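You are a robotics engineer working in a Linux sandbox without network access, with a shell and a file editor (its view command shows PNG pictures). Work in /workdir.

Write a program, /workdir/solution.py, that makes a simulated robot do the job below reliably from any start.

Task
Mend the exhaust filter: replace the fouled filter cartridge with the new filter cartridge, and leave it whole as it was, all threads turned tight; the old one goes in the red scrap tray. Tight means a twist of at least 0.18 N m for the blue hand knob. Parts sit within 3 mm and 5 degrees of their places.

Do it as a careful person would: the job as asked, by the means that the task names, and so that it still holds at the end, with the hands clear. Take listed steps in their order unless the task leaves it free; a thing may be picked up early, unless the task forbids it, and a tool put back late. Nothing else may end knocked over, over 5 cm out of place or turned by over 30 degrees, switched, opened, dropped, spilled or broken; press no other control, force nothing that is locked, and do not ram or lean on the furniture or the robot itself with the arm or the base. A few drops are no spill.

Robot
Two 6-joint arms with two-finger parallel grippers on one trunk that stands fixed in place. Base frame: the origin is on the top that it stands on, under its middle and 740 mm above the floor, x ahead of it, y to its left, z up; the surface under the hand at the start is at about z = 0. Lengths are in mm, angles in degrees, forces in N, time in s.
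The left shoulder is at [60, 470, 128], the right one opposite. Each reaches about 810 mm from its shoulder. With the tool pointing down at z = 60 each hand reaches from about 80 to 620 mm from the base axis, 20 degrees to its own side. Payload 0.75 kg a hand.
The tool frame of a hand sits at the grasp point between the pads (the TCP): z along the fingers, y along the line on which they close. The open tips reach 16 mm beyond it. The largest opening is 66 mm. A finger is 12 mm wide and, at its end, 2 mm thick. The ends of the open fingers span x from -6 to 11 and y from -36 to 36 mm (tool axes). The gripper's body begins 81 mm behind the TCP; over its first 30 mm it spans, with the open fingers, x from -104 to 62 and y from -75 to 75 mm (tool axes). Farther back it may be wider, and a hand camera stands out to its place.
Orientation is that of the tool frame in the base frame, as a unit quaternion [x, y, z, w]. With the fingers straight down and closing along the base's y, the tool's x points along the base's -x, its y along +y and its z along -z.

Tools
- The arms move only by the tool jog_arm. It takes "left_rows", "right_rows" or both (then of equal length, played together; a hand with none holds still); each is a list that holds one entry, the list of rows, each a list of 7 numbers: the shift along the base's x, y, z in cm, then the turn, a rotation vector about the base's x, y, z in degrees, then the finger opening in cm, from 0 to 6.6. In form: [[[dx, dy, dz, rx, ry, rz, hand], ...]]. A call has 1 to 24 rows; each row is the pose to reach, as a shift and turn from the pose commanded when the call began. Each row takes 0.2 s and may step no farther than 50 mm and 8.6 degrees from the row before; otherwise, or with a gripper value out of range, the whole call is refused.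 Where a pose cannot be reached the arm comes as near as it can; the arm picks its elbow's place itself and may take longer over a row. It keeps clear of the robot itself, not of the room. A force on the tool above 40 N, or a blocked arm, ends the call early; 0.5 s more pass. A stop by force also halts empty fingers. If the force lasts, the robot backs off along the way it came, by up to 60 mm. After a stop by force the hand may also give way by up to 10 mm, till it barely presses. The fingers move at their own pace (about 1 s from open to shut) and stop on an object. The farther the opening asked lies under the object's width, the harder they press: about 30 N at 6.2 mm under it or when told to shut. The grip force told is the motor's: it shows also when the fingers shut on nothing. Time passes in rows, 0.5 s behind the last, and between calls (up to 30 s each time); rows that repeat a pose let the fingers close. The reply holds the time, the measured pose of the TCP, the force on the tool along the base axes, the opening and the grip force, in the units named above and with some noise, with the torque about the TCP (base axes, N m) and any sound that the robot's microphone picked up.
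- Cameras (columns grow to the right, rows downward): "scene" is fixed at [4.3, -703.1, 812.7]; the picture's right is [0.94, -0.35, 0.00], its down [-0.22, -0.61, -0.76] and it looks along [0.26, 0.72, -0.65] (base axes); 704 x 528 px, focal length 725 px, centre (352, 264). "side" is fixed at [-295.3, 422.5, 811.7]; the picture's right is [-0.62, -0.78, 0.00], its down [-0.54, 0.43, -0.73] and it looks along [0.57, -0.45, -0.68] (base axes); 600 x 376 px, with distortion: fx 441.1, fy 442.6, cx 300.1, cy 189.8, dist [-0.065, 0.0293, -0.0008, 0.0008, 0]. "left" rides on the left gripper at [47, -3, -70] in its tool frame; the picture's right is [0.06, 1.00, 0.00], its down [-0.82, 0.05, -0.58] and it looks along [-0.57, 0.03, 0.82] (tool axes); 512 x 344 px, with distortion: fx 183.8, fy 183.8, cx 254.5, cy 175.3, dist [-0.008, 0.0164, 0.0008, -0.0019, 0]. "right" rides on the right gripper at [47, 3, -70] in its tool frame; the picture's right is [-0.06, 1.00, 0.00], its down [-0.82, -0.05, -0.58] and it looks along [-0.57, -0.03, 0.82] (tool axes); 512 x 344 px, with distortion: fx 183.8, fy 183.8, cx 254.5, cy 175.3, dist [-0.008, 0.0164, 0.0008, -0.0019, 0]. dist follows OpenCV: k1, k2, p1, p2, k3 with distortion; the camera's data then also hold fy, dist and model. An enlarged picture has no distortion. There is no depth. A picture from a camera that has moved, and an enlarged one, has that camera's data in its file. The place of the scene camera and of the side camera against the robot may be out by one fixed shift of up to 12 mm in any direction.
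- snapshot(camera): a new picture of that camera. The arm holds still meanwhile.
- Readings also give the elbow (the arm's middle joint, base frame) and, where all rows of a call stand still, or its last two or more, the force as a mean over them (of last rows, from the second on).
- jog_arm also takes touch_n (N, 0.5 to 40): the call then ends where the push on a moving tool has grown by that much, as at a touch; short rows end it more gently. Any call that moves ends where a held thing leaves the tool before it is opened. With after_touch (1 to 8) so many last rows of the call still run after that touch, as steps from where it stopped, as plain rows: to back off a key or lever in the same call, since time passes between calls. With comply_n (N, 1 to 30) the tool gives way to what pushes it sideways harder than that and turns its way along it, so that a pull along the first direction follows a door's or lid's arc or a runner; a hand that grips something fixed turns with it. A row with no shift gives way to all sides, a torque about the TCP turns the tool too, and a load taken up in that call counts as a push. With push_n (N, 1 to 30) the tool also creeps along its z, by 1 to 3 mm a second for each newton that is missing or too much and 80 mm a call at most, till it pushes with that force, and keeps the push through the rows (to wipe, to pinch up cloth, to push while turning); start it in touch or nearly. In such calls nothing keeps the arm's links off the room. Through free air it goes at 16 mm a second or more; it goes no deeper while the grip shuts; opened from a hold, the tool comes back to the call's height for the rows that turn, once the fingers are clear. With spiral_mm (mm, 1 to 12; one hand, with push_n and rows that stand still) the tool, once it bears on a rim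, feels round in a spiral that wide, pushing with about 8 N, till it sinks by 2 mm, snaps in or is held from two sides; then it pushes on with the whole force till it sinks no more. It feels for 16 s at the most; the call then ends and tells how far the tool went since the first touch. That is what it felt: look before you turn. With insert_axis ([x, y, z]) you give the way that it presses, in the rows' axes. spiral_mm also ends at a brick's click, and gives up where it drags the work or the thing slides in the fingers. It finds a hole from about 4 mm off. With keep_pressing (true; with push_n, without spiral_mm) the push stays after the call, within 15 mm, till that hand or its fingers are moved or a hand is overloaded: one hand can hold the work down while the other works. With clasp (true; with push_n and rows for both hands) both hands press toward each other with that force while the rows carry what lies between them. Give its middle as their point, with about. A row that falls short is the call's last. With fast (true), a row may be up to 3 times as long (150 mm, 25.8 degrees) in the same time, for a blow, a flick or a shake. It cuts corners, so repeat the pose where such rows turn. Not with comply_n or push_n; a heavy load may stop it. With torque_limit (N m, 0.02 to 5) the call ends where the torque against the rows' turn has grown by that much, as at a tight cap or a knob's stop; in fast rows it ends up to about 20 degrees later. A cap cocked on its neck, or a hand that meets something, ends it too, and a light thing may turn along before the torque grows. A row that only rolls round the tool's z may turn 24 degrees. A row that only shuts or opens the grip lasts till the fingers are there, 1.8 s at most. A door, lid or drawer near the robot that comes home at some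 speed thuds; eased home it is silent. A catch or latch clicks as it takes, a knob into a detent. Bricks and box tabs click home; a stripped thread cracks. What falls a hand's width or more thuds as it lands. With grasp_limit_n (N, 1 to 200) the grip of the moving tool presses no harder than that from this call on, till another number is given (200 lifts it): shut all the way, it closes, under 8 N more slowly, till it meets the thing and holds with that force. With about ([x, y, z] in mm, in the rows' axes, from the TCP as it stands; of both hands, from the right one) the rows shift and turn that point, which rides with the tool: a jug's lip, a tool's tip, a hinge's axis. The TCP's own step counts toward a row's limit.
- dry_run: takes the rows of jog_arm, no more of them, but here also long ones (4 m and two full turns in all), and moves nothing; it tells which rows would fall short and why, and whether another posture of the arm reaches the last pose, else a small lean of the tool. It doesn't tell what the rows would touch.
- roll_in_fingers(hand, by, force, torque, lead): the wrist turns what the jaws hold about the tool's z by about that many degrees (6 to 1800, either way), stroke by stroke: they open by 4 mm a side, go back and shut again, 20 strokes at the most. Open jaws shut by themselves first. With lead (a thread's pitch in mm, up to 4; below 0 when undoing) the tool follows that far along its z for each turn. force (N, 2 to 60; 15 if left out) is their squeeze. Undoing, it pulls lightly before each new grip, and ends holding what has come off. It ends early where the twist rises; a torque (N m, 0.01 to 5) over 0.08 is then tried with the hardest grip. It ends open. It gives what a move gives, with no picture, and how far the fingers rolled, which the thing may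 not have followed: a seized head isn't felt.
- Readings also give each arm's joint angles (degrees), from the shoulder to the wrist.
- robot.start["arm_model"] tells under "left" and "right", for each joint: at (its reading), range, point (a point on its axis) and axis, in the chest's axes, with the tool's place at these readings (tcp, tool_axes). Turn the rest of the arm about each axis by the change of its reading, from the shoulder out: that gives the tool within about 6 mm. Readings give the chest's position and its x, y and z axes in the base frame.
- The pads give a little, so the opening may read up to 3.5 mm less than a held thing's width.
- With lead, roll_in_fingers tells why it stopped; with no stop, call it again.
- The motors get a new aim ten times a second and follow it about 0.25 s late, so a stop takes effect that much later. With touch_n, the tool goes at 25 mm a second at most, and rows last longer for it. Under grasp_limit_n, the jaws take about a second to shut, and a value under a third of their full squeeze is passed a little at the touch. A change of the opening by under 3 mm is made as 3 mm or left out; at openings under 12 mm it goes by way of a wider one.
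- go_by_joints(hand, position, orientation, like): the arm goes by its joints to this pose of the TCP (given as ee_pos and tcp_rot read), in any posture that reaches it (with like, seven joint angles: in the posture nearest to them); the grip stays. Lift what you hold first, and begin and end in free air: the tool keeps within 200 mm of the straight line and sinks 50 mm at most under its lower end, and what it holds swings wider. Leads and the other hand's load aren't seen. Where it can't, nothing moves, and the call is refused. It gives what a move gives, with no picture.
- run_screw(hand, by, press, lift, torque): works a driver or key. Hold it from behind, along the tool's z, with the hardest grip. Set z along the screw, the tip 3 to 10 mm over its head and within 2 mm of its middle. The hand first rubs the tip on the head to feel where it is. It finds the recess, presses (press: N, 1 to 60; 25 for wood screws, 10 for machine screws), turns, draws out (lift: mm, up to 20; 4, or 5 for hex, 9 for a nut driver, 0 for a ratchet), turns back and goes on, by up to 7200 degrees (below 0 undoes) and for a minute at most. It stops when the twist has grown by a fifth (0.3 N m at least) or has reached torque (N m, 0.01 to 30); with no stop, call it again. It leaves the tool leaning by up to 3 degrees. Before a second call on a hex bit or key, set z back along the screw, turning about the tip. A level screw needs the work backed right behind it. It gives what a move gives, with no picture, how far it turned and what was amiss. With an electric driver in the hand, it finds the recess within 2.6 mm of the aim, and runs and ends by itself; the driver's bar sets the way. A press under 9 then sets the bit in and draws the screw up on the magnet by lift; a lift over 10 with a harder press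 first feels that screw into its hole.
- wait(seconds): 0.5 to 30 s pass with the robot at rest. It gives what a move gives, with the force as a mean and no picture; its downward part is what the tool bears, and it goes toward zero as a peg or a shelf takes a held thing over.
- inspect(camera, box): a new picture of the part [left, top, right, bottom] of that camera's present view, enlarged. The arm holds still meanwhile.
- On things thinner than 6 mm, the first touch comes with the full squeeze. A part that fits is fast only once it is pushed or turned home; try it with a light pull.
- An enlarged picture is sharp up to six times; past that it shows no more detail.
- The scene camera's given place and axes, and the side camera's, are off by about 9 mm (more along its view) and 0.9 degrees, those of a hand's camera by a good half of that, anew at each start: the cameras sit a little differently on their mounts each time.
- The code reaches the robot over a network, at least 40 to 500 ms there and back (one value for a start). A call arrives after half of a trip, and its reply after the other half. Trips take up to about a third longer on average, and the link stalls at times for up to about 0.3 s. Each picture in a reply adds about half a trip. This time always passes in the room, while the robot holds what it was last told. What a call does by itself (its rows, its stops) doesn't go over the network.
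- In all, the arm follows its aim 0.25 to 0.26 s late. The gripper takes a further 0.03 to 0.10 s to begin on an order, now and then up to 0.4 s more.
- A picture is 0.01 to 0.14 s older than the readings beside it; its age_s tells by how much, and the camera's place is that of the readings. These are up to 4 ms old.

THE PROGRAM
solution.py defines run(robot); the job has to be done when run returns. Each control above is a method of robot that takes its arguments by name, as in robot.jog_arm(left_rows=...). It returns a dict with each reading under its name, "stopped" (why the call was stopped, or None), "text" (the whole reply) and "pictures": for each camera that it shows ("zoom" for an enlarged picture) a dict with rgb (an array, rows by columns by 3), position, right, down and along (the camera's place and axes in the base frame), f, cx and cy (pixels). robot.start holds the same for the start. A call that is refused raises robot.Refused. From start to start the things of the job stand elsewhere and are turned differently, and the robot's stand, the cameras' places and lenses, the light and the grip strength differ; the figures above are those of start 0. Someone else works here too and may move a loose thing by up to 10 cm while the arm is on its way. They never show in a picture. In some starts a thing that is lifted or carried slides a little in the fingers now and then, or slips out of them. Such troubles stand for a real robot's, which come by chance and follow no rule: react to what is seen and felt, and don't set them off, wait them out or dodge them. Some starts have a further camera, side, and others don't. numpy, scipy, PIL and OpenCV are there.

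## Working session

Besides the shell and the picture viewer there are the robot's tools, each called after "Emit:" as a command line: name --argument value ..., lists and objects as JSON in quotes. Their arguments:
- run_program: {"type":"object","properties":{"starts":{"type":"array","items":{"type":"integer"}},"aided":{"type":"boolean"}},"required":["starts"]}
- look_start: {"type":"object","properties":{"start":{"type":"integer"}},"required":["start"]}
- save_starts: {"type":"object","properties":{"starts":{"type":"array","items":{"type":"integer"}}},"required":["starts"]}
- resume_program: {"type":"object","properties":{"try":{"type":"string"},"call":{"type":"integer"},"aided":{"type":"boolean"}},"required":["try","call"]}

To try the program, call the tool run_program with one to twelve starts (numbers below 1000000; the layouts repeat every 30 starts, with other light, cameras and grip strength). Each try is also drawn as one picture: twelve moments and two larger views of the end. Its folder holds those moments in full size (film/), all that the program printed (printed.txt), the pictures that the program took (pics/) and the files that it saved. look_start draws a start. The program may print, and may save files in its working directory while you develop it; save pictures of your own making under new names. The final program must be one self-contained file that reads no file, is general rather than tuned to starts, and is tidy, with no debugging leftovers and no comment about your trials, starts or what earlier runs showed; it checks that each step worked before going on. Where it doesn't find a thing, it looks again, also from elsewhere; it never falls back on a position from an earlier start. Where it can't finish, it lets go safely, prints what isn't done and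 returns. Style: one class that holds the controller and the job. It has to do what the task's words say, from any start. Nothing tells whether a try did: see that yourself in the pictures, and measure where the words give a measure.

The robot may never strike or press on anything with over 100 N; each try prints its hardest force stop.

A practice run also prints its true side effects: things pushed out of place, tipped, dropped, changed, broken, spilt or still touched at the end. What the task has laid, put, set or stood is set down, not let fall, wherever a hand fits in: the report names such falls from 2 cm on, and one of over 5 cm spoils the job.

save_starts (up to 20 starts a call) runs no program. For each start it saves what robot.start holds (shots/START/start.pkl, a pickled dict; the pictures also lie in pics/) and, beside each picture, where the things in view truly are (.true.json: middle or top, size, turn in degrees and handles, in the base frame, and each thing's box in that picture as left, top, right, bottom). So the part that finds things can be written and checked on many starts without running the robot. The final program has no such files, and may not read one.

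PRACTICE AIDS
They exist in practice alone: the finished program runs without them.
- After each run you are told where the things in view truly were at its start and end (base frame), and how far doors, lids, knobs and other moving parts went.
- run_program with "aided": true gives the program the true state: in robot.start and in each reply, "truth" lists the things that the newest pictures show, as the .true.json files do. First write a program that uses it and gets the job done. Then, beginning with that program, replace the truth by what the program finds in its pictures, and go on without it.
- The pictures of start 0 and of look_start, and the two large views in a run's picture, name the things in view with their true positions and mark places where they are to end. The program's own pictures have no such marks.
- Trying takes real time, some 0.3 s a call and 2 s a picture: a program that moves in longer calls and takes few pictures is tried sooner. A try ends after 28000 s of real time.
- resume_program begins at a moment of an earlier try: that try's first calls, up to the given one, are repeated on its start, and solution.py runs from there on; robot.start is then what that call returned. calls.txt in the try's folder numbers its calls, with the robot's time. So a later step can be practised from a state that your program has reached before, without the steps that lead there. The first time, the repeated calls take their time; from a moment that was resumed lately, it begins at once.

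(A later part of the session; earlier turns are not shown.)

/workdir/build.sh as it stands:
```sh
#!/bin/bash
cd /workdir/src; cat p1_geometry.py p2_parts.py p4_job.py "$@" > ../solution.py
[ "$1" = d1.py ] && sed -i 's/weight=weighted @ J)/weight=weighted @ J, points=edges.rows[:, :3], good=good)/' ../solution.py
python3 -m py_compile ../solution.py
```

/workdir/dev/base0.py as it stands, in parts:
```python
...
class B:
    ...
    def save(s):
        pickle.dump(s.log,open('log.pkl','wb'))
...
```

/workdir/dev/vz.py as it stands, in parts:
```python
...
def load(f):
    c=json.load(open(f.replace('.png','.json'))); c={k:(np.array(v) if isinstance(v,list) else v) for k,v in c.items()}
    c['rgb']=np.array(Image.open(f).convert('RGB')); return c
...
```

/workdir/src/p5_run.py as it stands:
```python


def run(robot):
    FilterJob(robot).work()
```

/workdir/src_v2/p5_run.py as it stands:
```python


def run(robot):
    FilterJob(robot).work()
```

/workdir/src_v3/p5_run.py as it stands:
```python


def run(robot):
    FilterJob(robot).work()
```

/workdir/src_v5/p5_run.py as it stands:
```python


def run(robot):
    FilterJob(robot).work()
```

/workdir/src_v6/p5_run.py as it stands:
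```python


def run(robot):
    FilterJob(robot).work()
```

Emit:
run_program --starts '[139,140,141,142,143,144,145,146,147,148,149,150]'

```text
start 139: the program ran to its end; ended at 579 s after 320 calls; force stops 0; side effects: none; picture: runs/051_start139/film.png
truly, at the start (base frame, mm): new filter cartridge middle [145.0, -145.0, 37.0], turned -3.0 degrees; steel filter dome middle [235.0, -20.0, 92.0], turned -90.0 degrees; blue hand knob middle [235.0, -20.0, 150.0], turned -90.0 degrees; scrap top [255.0, 265.0, 4.0], turned -90.0 degrees; red scrap tray middle [255.0, 265.0, 18.0], turned -90.0 degrees; filter leaflet middle [562.0, 54.0, 133.0], turned -87.0 degrees
truly, at the end (base frame, mm): new filter cartridge middle [235.0, -20.0, 83.0], turned -4.0 degrees; steel filter dome middle [235.0, -19.0, 92.0], turned -89.0 degrees; blue hand knob middle [235.0, -20.0, 150.0], turned -19.0 degrees; fouled filter cartridge middle [254.0, 269.0, 41.0], turned -35.0 degrees; scrap top [255.0, 265.0, 4.0], turned -90.0 degrees; red scrap tray middle [255.0, 265.0, 18.0], turned -90.0 degrees
The cartridge is changed and the knob is tight.

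start 140: the program ran to its end; ended at 682 s after 339 calls; force stops 0; side effects: none; picture: runs/051_start140/film.png
truly, at the start (base frame, mm): new filter cartridge middle [157.0, -130.0, 37.0], turned 63.0 degrees; steel filter dome middle [235.0, -20.0, 92.0], turned -90.0 degrees; blue hand knob middle [235.0, -20.0, 150.0], turned -90.0 degrees; scrap top [255.0, 265.0, 4.0], turned -90.0 degrees; filter leaflet middle [474.0, -44.0, 133.0], turned -100.0 degrees; red scrap tray middle [255.0, 265.0, 18.0], turned -90.0 degrees
truly, at the end (base frame, mm): new filter cartridge middle [235.0, -20.0, 83.0], turned 108.0 degrees; steel filter dome middle [235.0, -21.0, 92.0], turned -89.0 degrees; blue hand knob middle [235.0, -20.0, 150.0], turned -24.0 degrees; fouled filter cartridge middle [256.0, 267.0, 41.0], turned -15.0 degrees; scrap top [255.0, 265.0, 4.0], turned -90.0 degrees; red scrap tray middle [255.0, 265.0, 18.0], turned -90.0 degrees
The cartridge is changed and the knob is tight.

start 141: the program ran to its end; ended at 593 s after 301 calls; force stops 0; side effects: none; picture: runs/051_start141/film.png
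truly, at the start (base frame, mm): new filter cartridge middle [384.0, 14.0, 37.0], turned -79.0 degrees; steel filter dome middle [285.0, -20.0, 92.0], turned -90.0 degrees; blue hand knob middle [285.0, -20.0, 150.0], turned -90.0 degrees; scrap top [305.0, 265.0, 4.0], turned -90.0 degrees; red scrap tray middle [305.0, 265.0, 18.0], turned -90.0 degrees; filter leaflet middle [577.0, -102.0, 133.0], turned -87.0 degrees
truly, at the end (base frame, mm): new filter cartridge middle [285.0, -20.0, 83.0], turned -34.0 degrees; steel filter dome middle [285.0, -20.0, 92.0], turned -90.0 degrees; blue hand knob middle [285.0, -20.0, 150.0], turned -30.0 degrees; fouled filter cartridge middle [305.0, 272.0, 41.0], turned -32.0 degrees; scrap top [305.0, 265.0, 4.0], turned -90.0 degrees; red scrap tray middle [305.0, 265.0, 18.0], turned -90.0 degrees
The cartridge is changed and the knob is tight.

start 142: the program ran to its end; ended at 637 s after 332 calls; force stops 0; side effects: none; picture: runs/051_start142/film.png
truly, at the start (base frame, mm): new filter cartridge middle [113.0, -245.0, 37.0], turned 99.0 degrees; steel filter dome middle [285.0, -120.0, 92.0], turned -90.0 degrees; blue hand knob middle [285.0, -120.0, 150.0], turned -90.0 degrees; scrap top [305.0, 165.0, 4.0], turned -90.0 degrees; filter leaflet middle [601.0, -227.0, 133.0], turned -104.0 degrees; red scrap tray middle [305.0, 165.0, 18.0], turned -90.0 degrees
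truly, at the end (base frame, mm): new filter cartridge middle [285.0, -120.0, 83.0], turned 159.0 degrees; steel filter dome middle [285.0, -119.0, 92.0], turned -90.0 degrees; blue hand knob middle [285.0, -120.0, 150.0], turned -50.0 degrees; fouled filter cartridge middle [311.0, 166.0, 41.0], turned -32.0 degrees; scrap top [305.0, 165.0, 4.0], turned -90.0 degrees; red scrap tray middle [305.0, 165.0, 18.0], turned -90.0 degrees
The cartridge is changed and the knob is tight.

start 143: the program ran to its end; ended at 646 s after 335 calls; force stops 0; side effects: none; picture: runs/051_start143/film.png
truly, at the start (base frame, mm): new filter cartridge middle [57.0, -189.0, 37.0], turned 170.0 degrees; steel filter dome middle [185.0, -120.0, 92.0], turned -90.0 degrees; blue hand knob middle [185.0, -120.0, 150.0], turned -90.0 degrees; scrap top [205.0, 165.0, 4.0], turned -90.0 degrees; filter leaflet middle [485.0, -123.0, 133.0], turned -91.0 degrees
truly, at the end (base frame, mm): new filter cartridge middle [185.0, -120.0, 83.0], turned 155.0 degrees; steel filter dome middle [185.0, -119.0, 92.0], turned -90.0 degrees; blue hand knob middle [185.0, -120.0, 150.0], turned -28.0 degrees; fouled filter cartridge middle [210.0, 170.0, 41.0], turned -14.0 degrees; scrap top [205.0, 165.0, 4.0], turned -90.0 degrees; red scrap tray middle [205.0, 165.0, 18.0], turned -90.0 degrees; filter leaflet middle [485.0, -123.0, 133.0], turned -91.0 degrees
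The cartridge is changed and the knob is tight.

start 144: the program ran to its end; ended at 571 s after 311 calls; force stops 0; side effects: none; picture: runs/051_start144/film.png
truly, at the start (base frame, mm): new filter cartridge middle [181.0, -199.0, 37.0], turned -74.0 degrees; steel filter dome middle [235.0, -70.0, 92.0], turned -90.0 degrees; blue hand knob middle [235.0, -70.0, 150.0], turned -90.0 degrees; scrap top [255.0, 215.0, 4.0], turned -90.0 degrees; filter leaflet middle [510.0, -166.0, 133.0], turned -99.0 degrees; red scrap tray middle [255.0, 215.0, 18.0], turned -90.0 degrees
truly, at the end (base frame, mm): new filter cartridge middle [235.0, -70.0, 83.0], turned -74.0 degrees; steel filter dome middle [235.0, -69.0, 92.0], turned -89.0 degrees; blue hand knob middle [235.0, -70.0, 150.0], turned -24.0 degrees; fouled filter cartridge middle [253.0, 223.0, 41.0], turned -15.0 degrees; scrap top [255.0, 215.0, 4.0], turned -90.0 degrees; red scrap tray middle [255.0, 215.0, 18.0], turned -90.0 degrees; filter leaflet middle [510.0, -166.0, 133.0], turned -99.0 degrees
The cartridge is changed and the knob is tight.

start 145: the program ran to its end; ended at 599 s after 304 calls; force stops 0; side effects: none; picture: runs/051_start145/film.png
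truly, at the start (base frame, mm): new filter cartridge middle [313.0, 52.0, 37.0], turned -19.0 degrees; steel filter dome middle [235.0, 30.0, 92.0], turned -90.0 degrees; blue hand knob middle [235.0, 30.0, 150.0], turned -90.0 degrees; scrap top [255.0, 315.0, 4.0], turned -90.0 degrees; red scrap tray middle [255.0, 315.0, 18.0], turned -90.0 degrees
truly, at the end (base frame, mm): new filter cartridge middle [235.0, 30.0, 83.0], turned 145.0 degrees; steel filter dome middle [235.0, 29.0, 92.0], turned -91.0 degrees; blue hand knob middle [235.0, 30.0, 150.0], turned -13.0 degrees; fouled filter cartridge middle [254.0, 320.0, 41.0], turned -10.0 degrees; scrap top [255.0, 315.0, 4.0], turned -90.0 degrees; red scrap tray middle [255.0, 315.0, 18.0], turned -90.0 degrees
The cartridge is changed and the knob is tight.

start 146: the program ran to its end; ended at 699 s after 358 calls; force stops 0; side effects: none; picture: runs/051_start146/film.png
truly, at the start (base frame, mm): new filter cartridge middle [280.0, -105.0, 37.0], turned -19.0 degrees; steel filter dome middle [285.0, -20.0, 92.0], turned -90.0 degrees; blue hand knob middle [285.0, -20.0, 150.0], turned -90.0 degrees; scrap top [305.0, 265.0, 4.0], turned -90.0 degrees; filter leaflet middle [509.0, -105.0, 133.0], turned -84.0 degrees; red scrap tray middle [305.0, 265.0, 18.0], turned -90.0 degrees
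truly, at the end (base frame, mm): new filter cartridge middle [285.0, -20.0, 83.0], turned -108.0 degrees; steel filter dome middle [285.0, -20.0, 92.0], turned -90.0 degrees; blue hand knob middle [285.0, -20.0, 150.0], turned -68.0 degrees; fouled filter cartridge middle [305.0, 270.0, 41.0], turned -31.0 degrees; scrap top [305.0, 265.0, 4.0], turned -90.0 degrees; red scrap tray middle [305.0, 265.0, 18.0], turned -90.0 degrees
The cartridge is changed and the knob is tight.

start 147: the program ran to its end; ended at 553 s after 298 calls; force stops 0; side effects: none; picture: runs/051_start147/film.png
truly, at the start (base frame, mm): new filter cartridge middle [216.0, -169.0, 37.0], turned -17.0 degrees; steel filter dome middle [285.0, -120.0, 92.0], turned -90.0 degrees; blue hand knob middle [285.0, -120.0, 150.0], turned -90.0 degrees; scrap top [305.0, 165.0, 4.0], turned -90.0 degrees; filter leaflet middle [499.0, -158.0, 133.0], turned -103.0 degrees; red scrap tray middle [305.0, 165.0, 18.0], turned -90.0 degrees
truly, at the end (base frame, mm): new filter cartridge middle [285.0, -120.0, 83.0], turned -46.0 degrees; steel filter dome middle [285.0, -120.0, 92.0], turned -90.0 degrees; blue hand knob middle [285.0, -120.0, 150.0], turned -50.0 degrees; fouled filter cartridge middle [312.0, 165.0, 41.0], turned -14.0 degrees; scrap top [305.0, 165.0, 4.0], turned -90.0 degrees; red scrap tray middle [305.0, 165.0, 18.0], turned -90.0 degrees; filter leaflet middle [499.0, -158.0, 133.0], turned -103.0 degrees
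The cartridge is changed and the knob is tight.

start 148: the program ran to its end; ended at 599 s after 293 calls; force stops 0; side effects: none; picture: runs/051_start148/film.png
truly, at the start (base frame, mm): new filter cartridge middle [215.0, -110.0, 37.0], turned -55.0 degrees; steel filter dome middle [285.0, 30.0, 92.0], turned -90.0 degrees; blue hand knob middle [285.0, 30.0, 150.0], turned -90.0 degrees; scrap top [305.0, 315.0, 4.0], turned -90.0 degrees; red scrap tray middle [305.0, 315.0, 18.0], turned -90.0 degrees; filter leaflet middle [449.0, -93.0, 133.0], turned -83.0 degrees
truly, at the end (base frame, mm): new filter cartridge middle [285.0, 30.0, 83.0], turned -26.0 degrees; steel filter dome middle [285.0, 31.0, 92.0], turned -90.0 degrees; blue hand knob middle [285.0, 30.0, 150.0], turned -38.0 degrees; fouled filter cartridge middle [301.0, 318.0, 41.0], turned -90.0 degrees; scrap top [305.0, 315.0, 4.0], turned -90.0 degrees; red scrap tray middle [305.0, 315.0, 18.0], turned -90.0 degrees; filter leaflet middle [449.0, -93.0, 133.0], turned -83.0 degrees
The cartridge is changed and the knob is tight.

start 149: the program ran to its end; ended at 593 s after 306 calls; force stops 0; side effects: none; picture: runs/051_start149/film.png
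truly, at the start (base frame, mm): new filter cartridge middle [328.0, -201.0, 37.0], turned -133.0 degrees; steel filter dome middle [235.0, 30.0, 92.0], turned -90.0 degrees; blue hand knob middle [235.0, 30.0, 150.0], turned -90.0 degrees; scrap top [255.0, 315.0, 4.0], turned -90.0 degrees; filter leaflet middle [492.0, -7.0, 133.0], turned -91.0 degrees; red scrap tray middle [255.0, 315.0, 18.0], turned -90.0 degrees
truly, at the end (base frame, mm): new filter cartridge middle [235.0, 30.0, 83.0], turned 1.0 degrees; steel filter dome middle [235.0, 29.0, 92.0], turned -90.0 degrees; blue hand knob middle [235.0, 30.0, 150.0], turned -27.0 degrees; fouled filter cartridge middle [252.0, 320.0, 41.0], turned 15.0 degrees; scrap top [255.0, 315.0, 4.0], turned -90.0 degrees; red scrap tray middle [255.0, 315.0, 18.0], turned -90.0 degrees
The cartridge is changed and the knob is tight.

start 150: the program ran to its end; ended at 665 s after 307 calls; force stops 0; side effects: none; picture: runs/051_start150/film.png
truly, at the start (base frame, mm): new filter cartridge middle [181.0, -83.0, 37.0], turned 89.0 degrees; steel filter dome middle [285.0, 30.0, 92.0], turned -90.0 degrees; blue hand knob middle [285.0, 30.0, 150.0], turned -90.0 degrees; scrap top [305.0, 315.0, 4.0], turned -90.0 degrees; red scrap tray middle [305.0, 315.0, 18.0], turned -90.0 degrees; filter leaflet middle [588.0, 97.0, 133.0], turned -77.0 degrees
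truly, at the end (base frame, mm): new filter cartridge middle [285.0, 30.0, 83.0], turned 128.0 degrees; steel filter dome middle [286.0, 30.0, 92.0], turned -90.0 degrees; blue hand knob middle [285.0, 30.0, 150.0], turned 78.0 degrees; fouled filter cartridge middle [305.0, 304.0, 41.0], turned -94.0 degrees; scrap top [305.0, 315.0, 4.0], turned -90.0 degrees; red scrap tray middle [305.0, 315.0, 18.0], turned -90.0 degrees
The cartridge is changed and the knob is tight.
```

```bash
cd /workdir; for s in 139 140 141 142 143 144 145 146 147 148 149 150; do d=runs/051_start$s; echo "$s: calls $(wc -l < $d/calls.txt) snapshots $(grep -c snapshot $d/calls.txt) inspects $(grep -c inspect $d/calls.txt) | snapshot calls: $(grep snapshot $d/calls.txt | awk '{printf "%s ", $1}') | $(cat $d/printed.txt | tr '\n' ' ')"; done; ls runs/051_start150 runs/051_start150/film; cmp solution.py runs/051_start150/solution.py && echo same
```

```text
139: calls 320 snapshots 11 inspects 53 | snapshot calls: 2 3 9 11 13 16 18 20 40 160 173  | The cartridge is changed and the knob is tight. 
140: calls 339 snapshots 11 inspects 57 | snapshot calls: 2 3 9 11 13 16 18 20 40 142 155  | The cartridge is changed and the knob is tight. 
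141: calls 301 snapshots 11 inspects 49 | snapshot calls: 2 3 9 11 13 16 18 20 39 141 154  | The cartridge is changed and the knob is tight. 
142: calls 332 snapshots 11 inspects 53 | snapshot calls: 2 3 9 11 13 16 18 20 40 149 163  | The cartridge is changed and the knob is tight. 
143: calls 335 snapshots 12 inspects 57 | snapshot calls: 2 3 9 11 13 16 18 20 40 144 157 194  | The cartridge is changed and the knob is tight. 
144: calls 311 snapshots 11 inspects 55 | snapshot calls: 2 3 9 11 13 16 18 20 40 139 152  | The cartridge is changed and the knob is tight. 
145: calls 304 snapshots 11 inspects 52 | snapshot calls: 2 3 9 11 13 16 18 20 41 144 158  | The cartridge is changed and the knob is tight. 
146: calls 358 snapshots 11 inspects 57 | snapshot calls: 2 3 9 11 13 16 18 20 40 144 157  | The cartridge is changed and the knob is tight. 
147: calls 298 snapshots 11 inspects 49 | snapshot calls: 2 3 9 11 13 16 18 20 40 139 153  | The cartridge is changed and the knob is tight. 
148: calls 293 snapshots 11 inspects 49 | snapshot calls: 2 3 9 11 13 16 18 20 40 140 153  | The cartridge is changed and the knob is tight. 
149: calls 306 snapshots 11 inspects 52 | snapshot calls: 2 3 9 11 13 16 18 20 40 147 160  | The cartridge is changed and the knob is tight. 
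150: calls 307 snapshots 11 inspects 49 | snapshot calls: 2 3 9 11 13 16 18 20 40 139 152  | The cartridge is changed and the knob is tight. 
runs/051_start150:
calls.txt
film
film.png
pics
printed.txt
solution.py

runs/051_start150/film:
00_0s.png
01_24s.png
02_57s.png
03_86s.png
04_127s.png
05_164s.png
06_222s.png
07_282s.png
08_353s.png
09_438s.png
10_547s.png
11_665s.png
same
```

View /workdir/runs/051_start150/film.png

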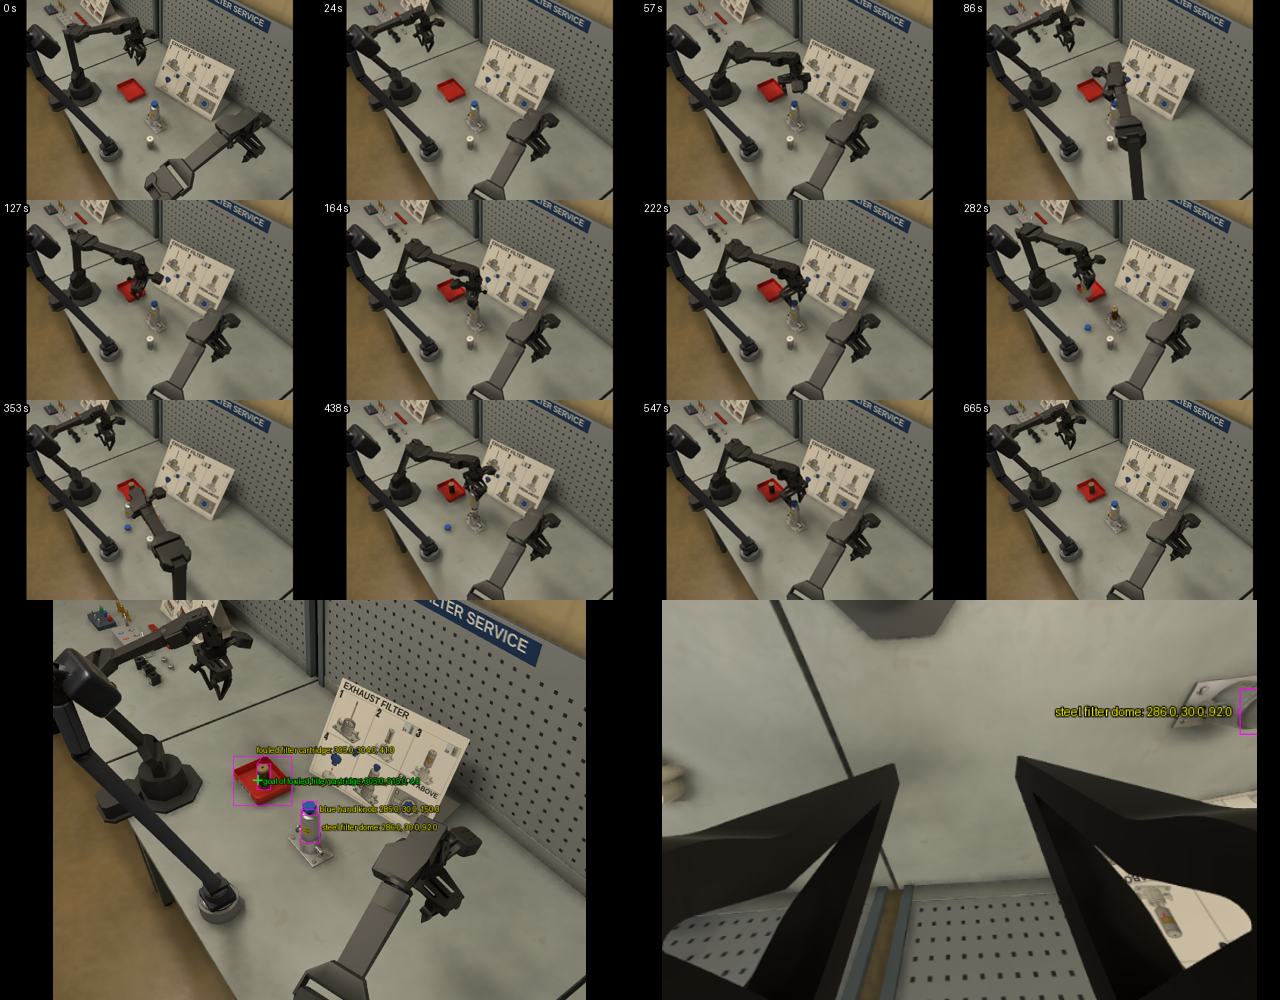

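View /workdir/runs/051_start146/film.png

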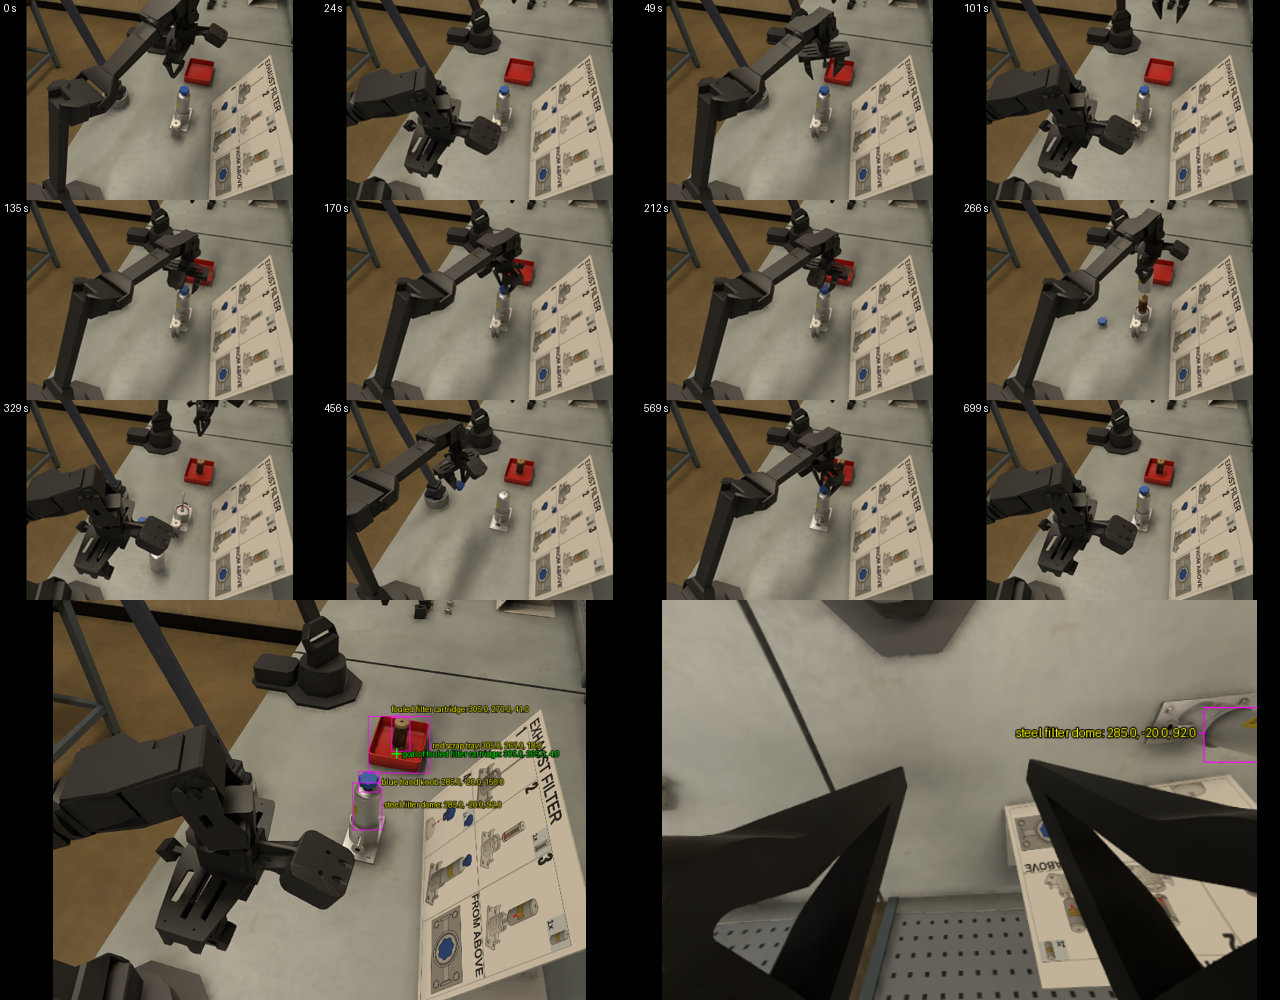

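View /workdir/runs/051_start140/film.png

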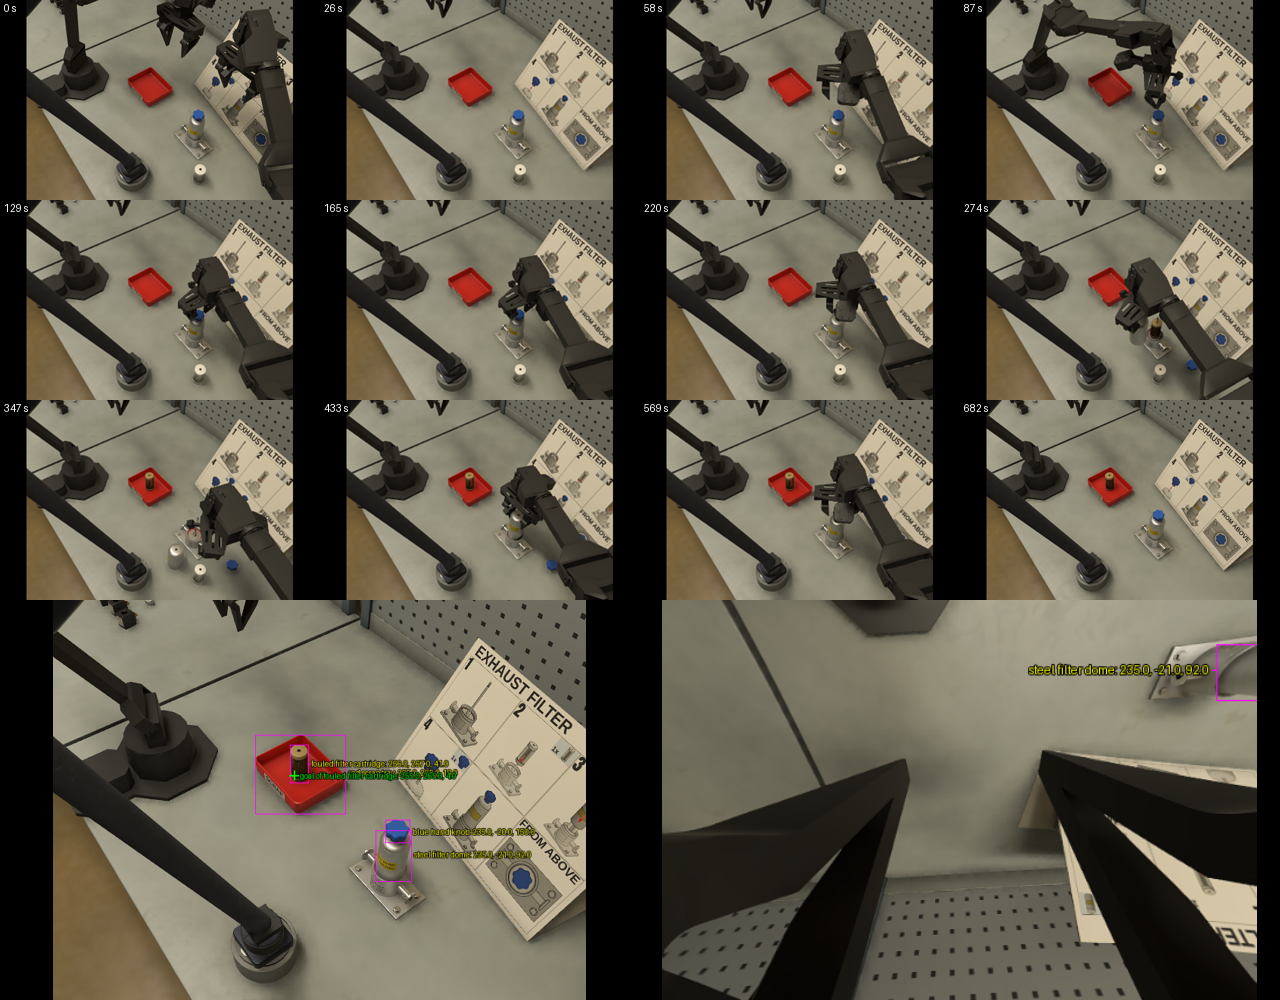

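```bash
cd /workdir; cat dev/ends.py | head -30; tail -45 runs/051_start150/calls.txt | tr '\n' ';'; echo; grep -h "  turn " runs/047_start136/log.txt | tail -22; tail -5 runs/044_start131/printed.txt; ls runs/044_start131 | grep -v pkl
```

```text
exec(open('/workdir/dev/lib.py').read())
ims=[]
for f in sys.argv[1:]:
    d=matched(f); pose=d.fit; eye=put(inv(pose),d.pose[:3,3])
    a0=np.arctan2(eye[1],eye[0])
    a,z=np.meshgrid(a0+np.radians(np.arange(-50,50,1.)),np.arange(80,-6,-.2))
    P=np.stack([16.55*np.cos(a),16.55*np.sin(a),z],-1).reshape(-1,3)
    im=sample(d,project(d,put(pose,P))).reshape(*a.shape,3).astype(np.uint8)
    for zz in (0,9,65,74): im[int(round((80-zz)/.2)),:14]=(255,0,0)
    x,y=np.meshgrid(np.arange(-17,17,.34),np.arange(-17,17,.34))
    zf=74 if eye[2]>37 else 0
    face=sample(d,project(d,put(pose,np.stack([x,y,0*x+zf],-1)))).astype(np.uint8)
    cv2.circle(face,(50,50),int(7.5/.34),(255,0,0),1)
    print(f,eye.round(), 'cos %.2f'%((abs(eye[2]-37)-37)/norm(eye-zf*UP)))
    ims.append(np.vstack([im,face[:100,:100]]))
Image.fromarray(cv2.resize(np.hstack(ims),None,fx=1.4,fy=1.4)).save('v/a.png')
263 554.0 s jog_arm;264 555.6 s jog_arm;265 559.5 s jog_arm;266 560.5 s jog_arm;267 561.5 s jog_arm;268 563.1 s jog_arm;269 567.0 s jog_arm;270 568.5 s jog_arm;271 572.4 s jog_arm;272 573.6 s jog_arm;273 574.6 s jog_arm;274 576.3 s jog_arm;275 581.3 s jog_arm;276 585.2 s jog_arm;277 589.0 s jog_arm;278 592.9 s jog_arm;279 596.7 s jog_arm;280 598.2 s jog_arm;281 601.8 s jog_arm;282 602.9 s jog_arm;283 604.0 s jog_arm;284 605.6 s jog_arm;285 609.4 s jog_arm;286 613.2 s jog_arm;287 617.1 s jog_arm;288 621.0 s jog_arm;289 624.8 s jog_arm;290 626.3 s jog_arm;291 630.0 s jog_arm;292 631.0 s jog_arm;293 632.4 s jog_arm;294 634.1 s jog_arm;295 638.0 s jog_arm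;296 641.8 s jog_arm;297 645.7 s jog_arm;298 648.9 s jog_arm;299 650.0 s jog_arm;300 651.0 s jog_arm;301 652.1 s jog_arm;302 653.1 s jog_arm;303 654.4 s jog_arm;304 656.0 s jog_arm;305 658.3 s jog_arm;306 658.6 s inspect;307 664.5 s jog_arm;
  turn 60 q -103 twist 0.06 z 139.10
  turn 60 q -43 twist 0.08 z 138.93
  turn 60 q 17 twist 0.07 z 138.77
  turn 60 q 77 twist 0.04 z 138.60
  turn 60 q 137 twist 0.05 z 138.44
  turn 60 q -102 twist 0.05 z 138.27
  turn 60 q -42 twist 0.02 z 138.10
  turn 60 q 18 twist 0.06 z 137.94
  turn 60 q 77 twist 0.06 z 137.77
  turn 60 q 105 twist -0.16 z 137.69
  turn 3 q 105 twist 0.27 z 137.69
  turn 3 q 108 twist 0.31 z 137.69
  turn 3 q 111 twist 0.38 z 137.68
  turn 3 q 113 twist 0.49 z 137.67
label 179.9; > the dome has slipped
spoil -170; label 274.1; label 186.6; label 179.7; The cartridge is changed and the knob is tight.
calls.txt
film.png
log.txt
o001.jpg
o002.jpg
o003.jpg
o004.jpg
o005.jpg
o006.jpg
o007.jpg
o008.jpg
o009.jpg
o010.jpg
o011.jpg
o012.jpg
o013.jpg
o015.jpg
o016.jpg
o017.jpg
o018.jpg
o019.jpg
o020.jpg
o021.jpg
o022.jpg
o023.jpg
o024.jpg
o025.jpg
o027.jpg
o028.jpg
o029.jpg
o030.jpg
o032.jpg
o033.jpg
o034.jpg
o035.jpg
o036.jpg
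o038.jpg
o039.jpg
o041.jpg
o042.jpg
o043.jpg
o044.jpg
o045.jpg
o046.jpg
o047.jpg
o048.jpg
o049.jpg
o050.jpg
o051.jpg
o052.jpg
o053.jpg
o054.jpg
o055.jpg
o056.jpg
o057.jpg
o058.jpg
o059.jpg
o060.jpg
o061.jpg
o062.jpg
o063.jpg
o064.jpg
o065.jpg
o066.jpg
o067.jpg
o068.jpg
o069.jpg
o070.jpg
o071.jpg
o072.jpg
o073.jpg
o074.jpg
o075.jpg
o076.jpg
o077.jpg
o078.jpg
o079.jpg
o080.jpg
o081.jpg
o082.jpg
o083.jpg
o084.jpg
o085.jpg
o086.jpg
o087.jpg
o088.jpg
o089.jpg
o090.jpg
o091.jpg
o092.jpg
o093.jpg
printed.txt
solution.py
```

```bash
cd /workdir; f=$(ls shots/*/*.true.json shots/*/pics/*.true.json 2>/dev/null | head -1); echo $f; python3 -c "
import json,sys; d=json.load(open('$f')); print(json.dumps(d)[:1500])"; ls runs/044_start131/../ | wc -l; for d in runs/04[0-7]_*; do [ -f $d/log.txt ] && echo "$d $(grep '  turn ' $d/log.txt | awk '{n++; if($2==60){k++; q=$4; z=$8} else {t=t" "$6}} END{print "sixties",k,"q",q,"z",z,"twists",t}')"; done
```

```text
shots/0/pics/000_left.true.json
{"time_s": 0.0, "things": [{"name": "new filter cartridge", "centre": [181.0, -83.0, 37.0], "size": [33.0, 33.0, 74.0], "yaw": 89.0, "tilt": 0, "foot_top_z": [0.0, 74.0], "box": [-36, -20, 44, 13]}, {"name": "steel filter dome", "centre": [285.0, 30.0, 92.0], "size": [48.0, 48.0, 92.0], "yaw": -90.0, "tilt": 0, "foot_top_z": [46.0, 138.0], "box": [63, 67, 137, 111]}, {"name": "blue hand knob", "centre": [285.0, 30.0, 150.0], "size": [36.0, 36.0, 25.0], "yaw": -90.0, "tilt": 0, "foot_top_z": [138.0, 163.0], "box": [47, 79, 91, 113]}, {"name": "scrap", "top": [305.0, 315.0, 4.0], "size": [144.0, 114.0], "yaw": -90.0}, {"name": "red scrap tray", "centre": [305.0, 315.0, 18.0], "size": [150.0, 120.0, 35.0], "yaw": -90.0, "tilt": 0, "foot_top_z": [0.0, 35.0], "box": [245, 63, 328, 132]}, {"name": "filter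 leaflet", "centre": [588.0, 97.0, 133.0], "size": [420.0, 193.0, 265.0], "yaw": -77.0, "tilt": 0, "foot_top_z": [0.0, 265.0], "box": [78, 159, 286, 338]}]}
193
runs/040_start113 sixties  q  z  twists 
runs/040_start114 sixties  q  z  twists 
runs/040_start115 sixties 10 q 111 z 137.68 twists  0.25 0.32 0.38 0.47
runs/040_start116 sixties 12 q -92 z 137.41 twists  0.11 0.40
runs/041_start113 sixties 10 q 111 z 137.68 twists  0.22 0.29 0.37 0.52
runs/041_start114 sixties 10 q 114 z 137.67 twists  0.07 0.36 0.46
runs/041_start117 sixties 10 q 110 z 137.68 twists  0.21 0.32 0.38 0.44
runs/041_start118 sixties 10 q 106 z 137.69 twists  0.24 0.32 0.40 0.46
runs/043_start119 sixties 10 q 115 z 137.67 twists  0.10 0.34 0.41
runs/043_start121 sixties 10 q 119 z 137.64 twists  0.30 0.38 0.42
runs/043_start124 sixties 10 q 108 z 137.68 twists  0.24 0.34 0.43
runs/043_start126 sixties 10 q 116 z 137.65 twists  0.20 0.32 0.44
runs/043_start128 sixties 11 q -129 z 137.50 twists  0.17 0.23 0.27 0.32 0.35 0.42
runs/043_start130 sixties 10 q 111 z 137.67 twists  0.18 0.36 0.43
runs/044_start131 sixties 10 q 113 z 137.67 twists  0.21 0.36 0.37 0.46
runs/044_start132 sixties 10 q 113 z 137.67 twists  0.11 0.39
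runs/044_start133 sixties 10 q 113 z 137.68 twists  0.24 0.30 0.40
runs/044_start134 sixties 10 q 111 z 137.67 twists  0.14 0.35 0.34 0.48
runs/044_start135 sixties 10 q 108 z 137.69 twists  0.24 0.37 0.42
runs/044_start136 sixties  q  z  twists 
runs/044_start137 sixties 10 q 107 z 137.69 twists  0.23 0.36 0.39 0.49
runs/044_start138 sixties 12 q -56 z 137.31 twists  0.17 0.39 0.38 0.52
runs/045_start136 sixties  q  z  twists 
runs/046_start136 sixties  q  z  twists 
runs/047_start136 sixties 10 q 105 z 137.69 twists  0.27 0.31 0.38 0.49
```

```bash
cd /workdir; for s in 139 140 141 142 143 144 145 146 147 148 149 150; do d=runs/051_start$s; echo "$s: $(tail -48 $d/calls.txt | awk 'NR>1{printf "%.1f%s ", $2-p, ($4=="inspect"?"i":"")} {p=$2}')"; done
```

```text
139: 3.5 0.8 1.4 3.5 1.4 3.5 0.8 1.3 3.7 1.2 3.5 0.8 0.8 1.3 3.6 2.0 3.5 0.8 0.8 1.3 4.0 3.5 3.6 3.5 3.6 1.2 3.3 0.9 0.8 0.7 1.3 1.3 1.4 4.7 3.6 3.5 3.6 2.4 0.8 0.7 0.8 0.7 1.0 1.4 1.9 0.1i 4.9 
140: 1.6 3.7 1.4 3.7 1.4 0.9 1.6 3.7 1.4 3.7 0.9 1.6 3.7 1.4 3.8 0.9 1.6 3.8 1.5 3.8 1.0 1.0 1.5 3.7 3.8 3.9 3.9 3.7 1.4 3.5 1.0 1.0 2.0 3.7 3.8 3.7 3.8 2.5 1.0 0.9 1.0 0.9 1.1 1.4 2.2 0.2i 5.1 
141: 0.9 0.9 0.9 1.5 3.7 1.3 3.7 1.0 1.5 4.0 1.2 3.8 0.9 1.5 3.7 1.5 3.6 1.0 1.4 3.8 1.3 3.7 0.9 1.5 3.7 3.9 3.7 3.7 3.7 1.3 3.5 1.0 0.9 1.5 3.7 3.7 3.7 3.7 2.5 0.8 0.9 0.9 1.1 1.3 2.1 0.2i 5.1 
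142: 0.9 1.0 1.5 3.7 1.4 3.7 0.9 1.0 0.9 1.5 3.8 1.7 3.7 1.0 1.5 3.7 1.8 3.7 1.0 0.9 0.9 0.9 1.0 1.5 3.8 3.7 3.7 3.7 3.8 1.5 3.6 0.9 0.9 1.6 3.7 3.7 3.8 3.8 2.6 0.9 0.9 1.0 1.2 1.9 2.1 0.3i 4.1 
143: 1.5 3.6 2.3 3.7 0.8 0.9 1.5 3.7 1.4 3.9 0.8 0.9 1.5 3.7 2.1 3.6 0.9 0.9 1.5 3.6 2.4 3.6 0.9 1.5 3.7 3.6 3.7 3.7 3.7 2.1 3.5 0.8 1.5 3.7 3.7 3.7 3.7 2.5 0.9 0.8 0.9 0.9 1.0 1.7 2.1 0.2i 4.2 
144: 3.6 1.3 3.7 0.8 0.7 1.4 3.5 1.2 3.6 0.8 0.8 1.3 3.6 1.2 3.5 0.8 1.3 3.6 1.2 3.5 0.8 0.8 1.3 3.6 3.5 3.7 3.5 3.6 1.2 3.3 1.2 1.3 3.6 3.6 3.5 3.7 2.4 0.7 0.8 0.7 0.8 0.8 0.9 1.2 1.9 0.1i 4.5 
145: 0.8 0.8 1.7 3.6 1.2 3.6 0.8 0.9 0.8 1.9 3.6 1.4 3.7 1.3 0.8 1.4 3.6 1.4 3.7 0.8 0.8 0.8 0.8 1.5 3.6 3.6 3.6 3.6 3.6 1.4 3.4 0.9 1.4 3.6 3.6 3.6 3.7 2.5 0.8 0.9 0.8 1.0 1.4 2.0 0.1i 4.2 3.6 
146: 0.9 0.8 0.9 0.9 1.5 3.7 1.7 3.7 0.9 1.5 3.7 1.4 3.8 0.9 0.9 0.9 1.5 4.1 3.7 3.7 3.6 3.9 1.9 3.5 0.9 0.9 1.4 3.7 3.7 3.7 3.7 3.8 2.3 3.5 1.3 1.5 1.3 0.9 0.8 0.9 0.9 1.1 1.5 2.1 0.1i 4.7 4.3 
147: 0.8 1.3 3.6 1.2 3.6 0.7 0.8 1.4 3.6 1.6 3.6 0.8 1.2 3.6 1.6 3.5 0.8 0.8 1.4 3.5 1.8 3.6 0.8 0.7 1.4 3.6 3.6 3.5 3.6 3.6 2.0 3.4 0.8 1.4 3.6 3.5 3.6 3.6 3.6 0.8 0.7 0.8 1.0 1.2 2.0 0.1i 3.8 
148: 0.9 1.5 3.7 1.7 4.0 0.9 1.5 3.7 2.2 4.0 1.0 0.9 1.5 3.8 2.3 3.7 1.0 1.5 3.7 2.3 3.8 0.9 1.5 3.7 3.7 3.8 3.7 3.7 2.3 3.5 1.0 0.9 1.5 3.7 3.7 3.7 3.8 2.8 0.9 0.9 0.9 1.1 1.8 2.1 0.2i 4.3 3.7 
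149: 1.1 1.4 3.6 1.1 3.6 0.8 0.7 0.8 1.3 3.6 1.6 3.6 0.8 1.7 3.6 1.2 3.5 1.4 1.9 3.6 3.5 3.6 3.5 3.6 1.2 3.3 0.8 0.8 0.7 0.8 0.8 1.3 4.0 3.6 3.5 3.6 2.3 0.7 0.8 0.7 0.8 1.0 1.8 1.9 0.1i 4.1 3.6 
150: 1.0 1.7 4.1 1.6 3.9 1.0 1.0 1.6 3.9 1.5 3.9 1.2 1.0 1.7 5.0 3.9 3.8 3.9 3.8 1.5 3.6 1.1 1.1 1.6 3.8 3.8 3.9 3.9 3.8 1.5 3.7 1.0 1.4 1.7 3.9 3.8 3.9 3.2 1.1 1.0 1.1 1.0 1.3 1.6 2.3 0.3i 5.9 
```

```bash
cd /workdir; cat > solution.py <<'EOF'
import numpy as np


def run(robot):
    s = robot.start
    print("at the call", s["t"], s["left_wrist_torque"], s["right_wrist_torque"], s["left_gripper_width"], s["right_gripper_width"])
    hand = "left" if s["left_gripper_width"] < s["right_gripper_width"] else "right"
    w = s[hand + "_gripper_width"]
    for step in (2, 2, -8, -8):
        r = robot.jog_arm(**{hand + "_rows": [[[0, 0, 0, 0, 0, -step, 0]] * 2]})
        print(step, r[hand + "_wrist_torque"], r[hand + "_joint angles"][-1], r["stopped"])
EOF
sed -n 176,200p runs/051_start143/calls.txt | tr '\n' ';'; ls runs/051_start143/pics | grep png | tr '\n' ' '
```

```text
176 364.3 s inspect;177 365.4 s jog_arm;178 366.2 s jog_arm;179 368.7 s jog_arm;180 371.2 s jog_arm;181 371.4 s inspect;182 372.6 s jog_arm;183 373.9 s jog_arm;184 376.1 s jog_arm;185 376.3 s inspect;186 378.7 s jog_arm;187 382.7 s jog_arm;188 384.6 s jog_arm;189 384.8 s inspect;190 386.9 s jog_arm;191 387.0 s inspect;192 389.6 s jog_arm;193 393.7 s jog_arm;194 393.8 s snapshot;195 394.9 s inspect;196 397.9 s jog_arm;197 399.8 s jog_arm;198 399.9 s inspect;199 402.0 s jog_arm;200 403.1 s jog_arm;000_left.png 000_right.png 000_scene.png 000_side.png 002_left.png 003_right.png 010_left.png 013_left.png 015_left.png 019_right.png 022_right.png 024_right.png 027_zoom.png 030_zoom.png 033_zoom.png 036_zoom.png 042_zoom.png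 045_zoom.png 048_zoom.png 054_right.png 055_zoom.png 059_zoom.png 116_zoom.png 118_zoom.png 124_zoom.png 132_zoom.png 137_zoom.png 141_zoom.png 146_zoom.png 150_zoom.png 157_zoom.png 164_zoom.png 166_zoom.png 173_zoom.png 175_left.png 179_zoom.png 186_zoom.png 190_left.png 194_zoom.png 196_zoom.png 201_zoom.png 204_zoom.png 205_zoom.png 207_zoom.png 210_zoom.png 215_zoom.png 220_zoom.png 224_zoom.png 226_zoom.png 230_right.png 231_zoom.png 234_zoom.png 237_zoom.png 241_zoom.png 245_zoom.png 246_zoom.png 248_zoom.png 251_zoom.png 261_zoom.png 266_zoom.png 270_zoom.png 273_zoom.png 276_zoom.png 278_zoom.png 289_zoom.png 293_zoom.png 296_zoom.png 299_zoom.png 303_zoom.png 308_zoom.png 309_zoom.png 312_zoom.png 379_zoom.png 
```

Emit:
resume_program --try "051_start150" --call 302

```text
start 150: the program ran to its end; ended at 658 s after 4 calls; force stops 0; side effects: wf knob is still touched; picture: runs/052_start150/film.png
truly, at the start (base frame, mm): new filter cartridge middle [181.0, -83.0, 37.0], turned 89.0 degrees; steel filter dome middle [285.0, 30.0, 92.0], turned -90.0 degrees; blue hand knob middle [285.0, 30.0, 150.0], turned -90.0 degrees; scrap top [305.0, 315.0, 4.0], turned -90.0 degrees; red scrap tray middle [305.0, 315.0, 18.0], turned -90.0 degrees; filter leaflet middle [588.0, 97.0, 133.0], turned -77.0 degrees
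truly, at the end (base frame, mm): new filter cartridge middle [285.0, 30.0, 83.0], turned 128.0 degrees; steel filter dome middle [286.0, 30.0, 92.0], turned -90.0 degrees; blue hand knob middle [285.0, 30.0, 150.0], turned 86.0 degrees; fouled filter cartridge middle [305.0, 304.0, 41.0], turned -94.0 degrees; scrap top [305.0, 315.0, 4.0], turned -90.0 degrees; filter leaflet middle [588.0, 97.0, 133.0], turned -77.0 degrees; red scrap tray middle [305.0, 315.0, 18.0], turned -90.0 degrees
at the call 653.1 [-0.26, -0.37, 0.46] [-0.02, -0.03, -0.02] 34.2 51.7
2 [-0.14, -0.34, 0.54] -69.7 None
2 [-0.16, -0.11, 0.55] -71.7 None
-8 [0.03, 0.34, -0.41] -69.8 None
-8 [0.48, 0.74, -0.23] -60.1 None
```

```bash
cd /workdir; ./build.sh p5_run.py; cmp solution.py dev/solution_v6.py && echo restored
```

```text
restored
```

View /workdir/runs/051_start143/film.png

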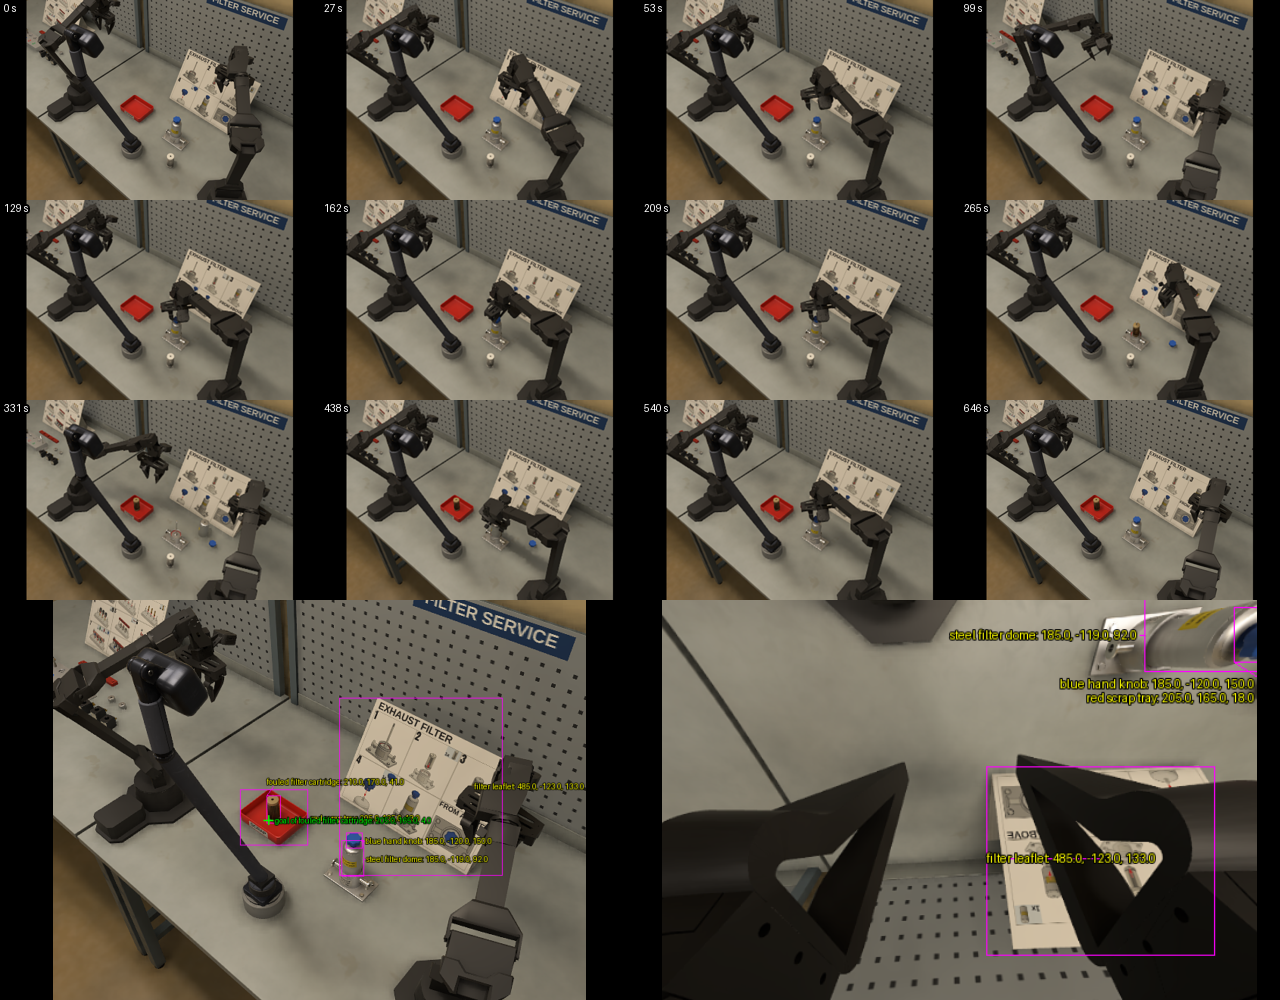

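```bash
cd /workdir; python3 - <<'EOF'
from PIL import Image, ImageDraw
names=['146_zoom','150_zoom','220_zoom','224_zoom','226_zoom','230_right','231_zoom','234_zoom']
o=Image.new('RGB',(4*384,2*260))
for i,n in enumerate(names):
    im=Image.open(f'runs/051_start143/pics/{n}.png').convert('RGB').resize((384,260)); ImageDraw.Draw(im).text((3,3),n,fill=(255,0,255)); o.paste(im,(i%4*384,i//4*260))
o.save('v/a.png')
for k,ss in enumerate(([139,141,142,144],[145,147,148,149])):
    o=Image.new('RGB',(2*960,2*450))
    for i,s in enumerate(ss):
        im=Image.open(f'runs/051_start{s}/film.png').convert('RGB').crop((0,0,1280,600)).resize((960,450)); ImageDraw.Draw(im).text((60,3),str(s),fill=(255,0,255)); o.paste(im,(i%2*960,i//2*450))
    o.save(f'v/b{k}.png')
EOF
for n in 150 224 226 234; do cut -c1-50 runs/051_start143/pics/${n}_zoom.json; echo; done
```

```text
{"position": [311.7, -152.2, 178.8], "right": [0.9

{"position": [312.2, -154.0, 221.7], "right": [0.9

{"position": [312.1, -155.1, 186.2], "right": [0.9

{"position": [260.9, -99.1, 203.6], "right": [0.05
```

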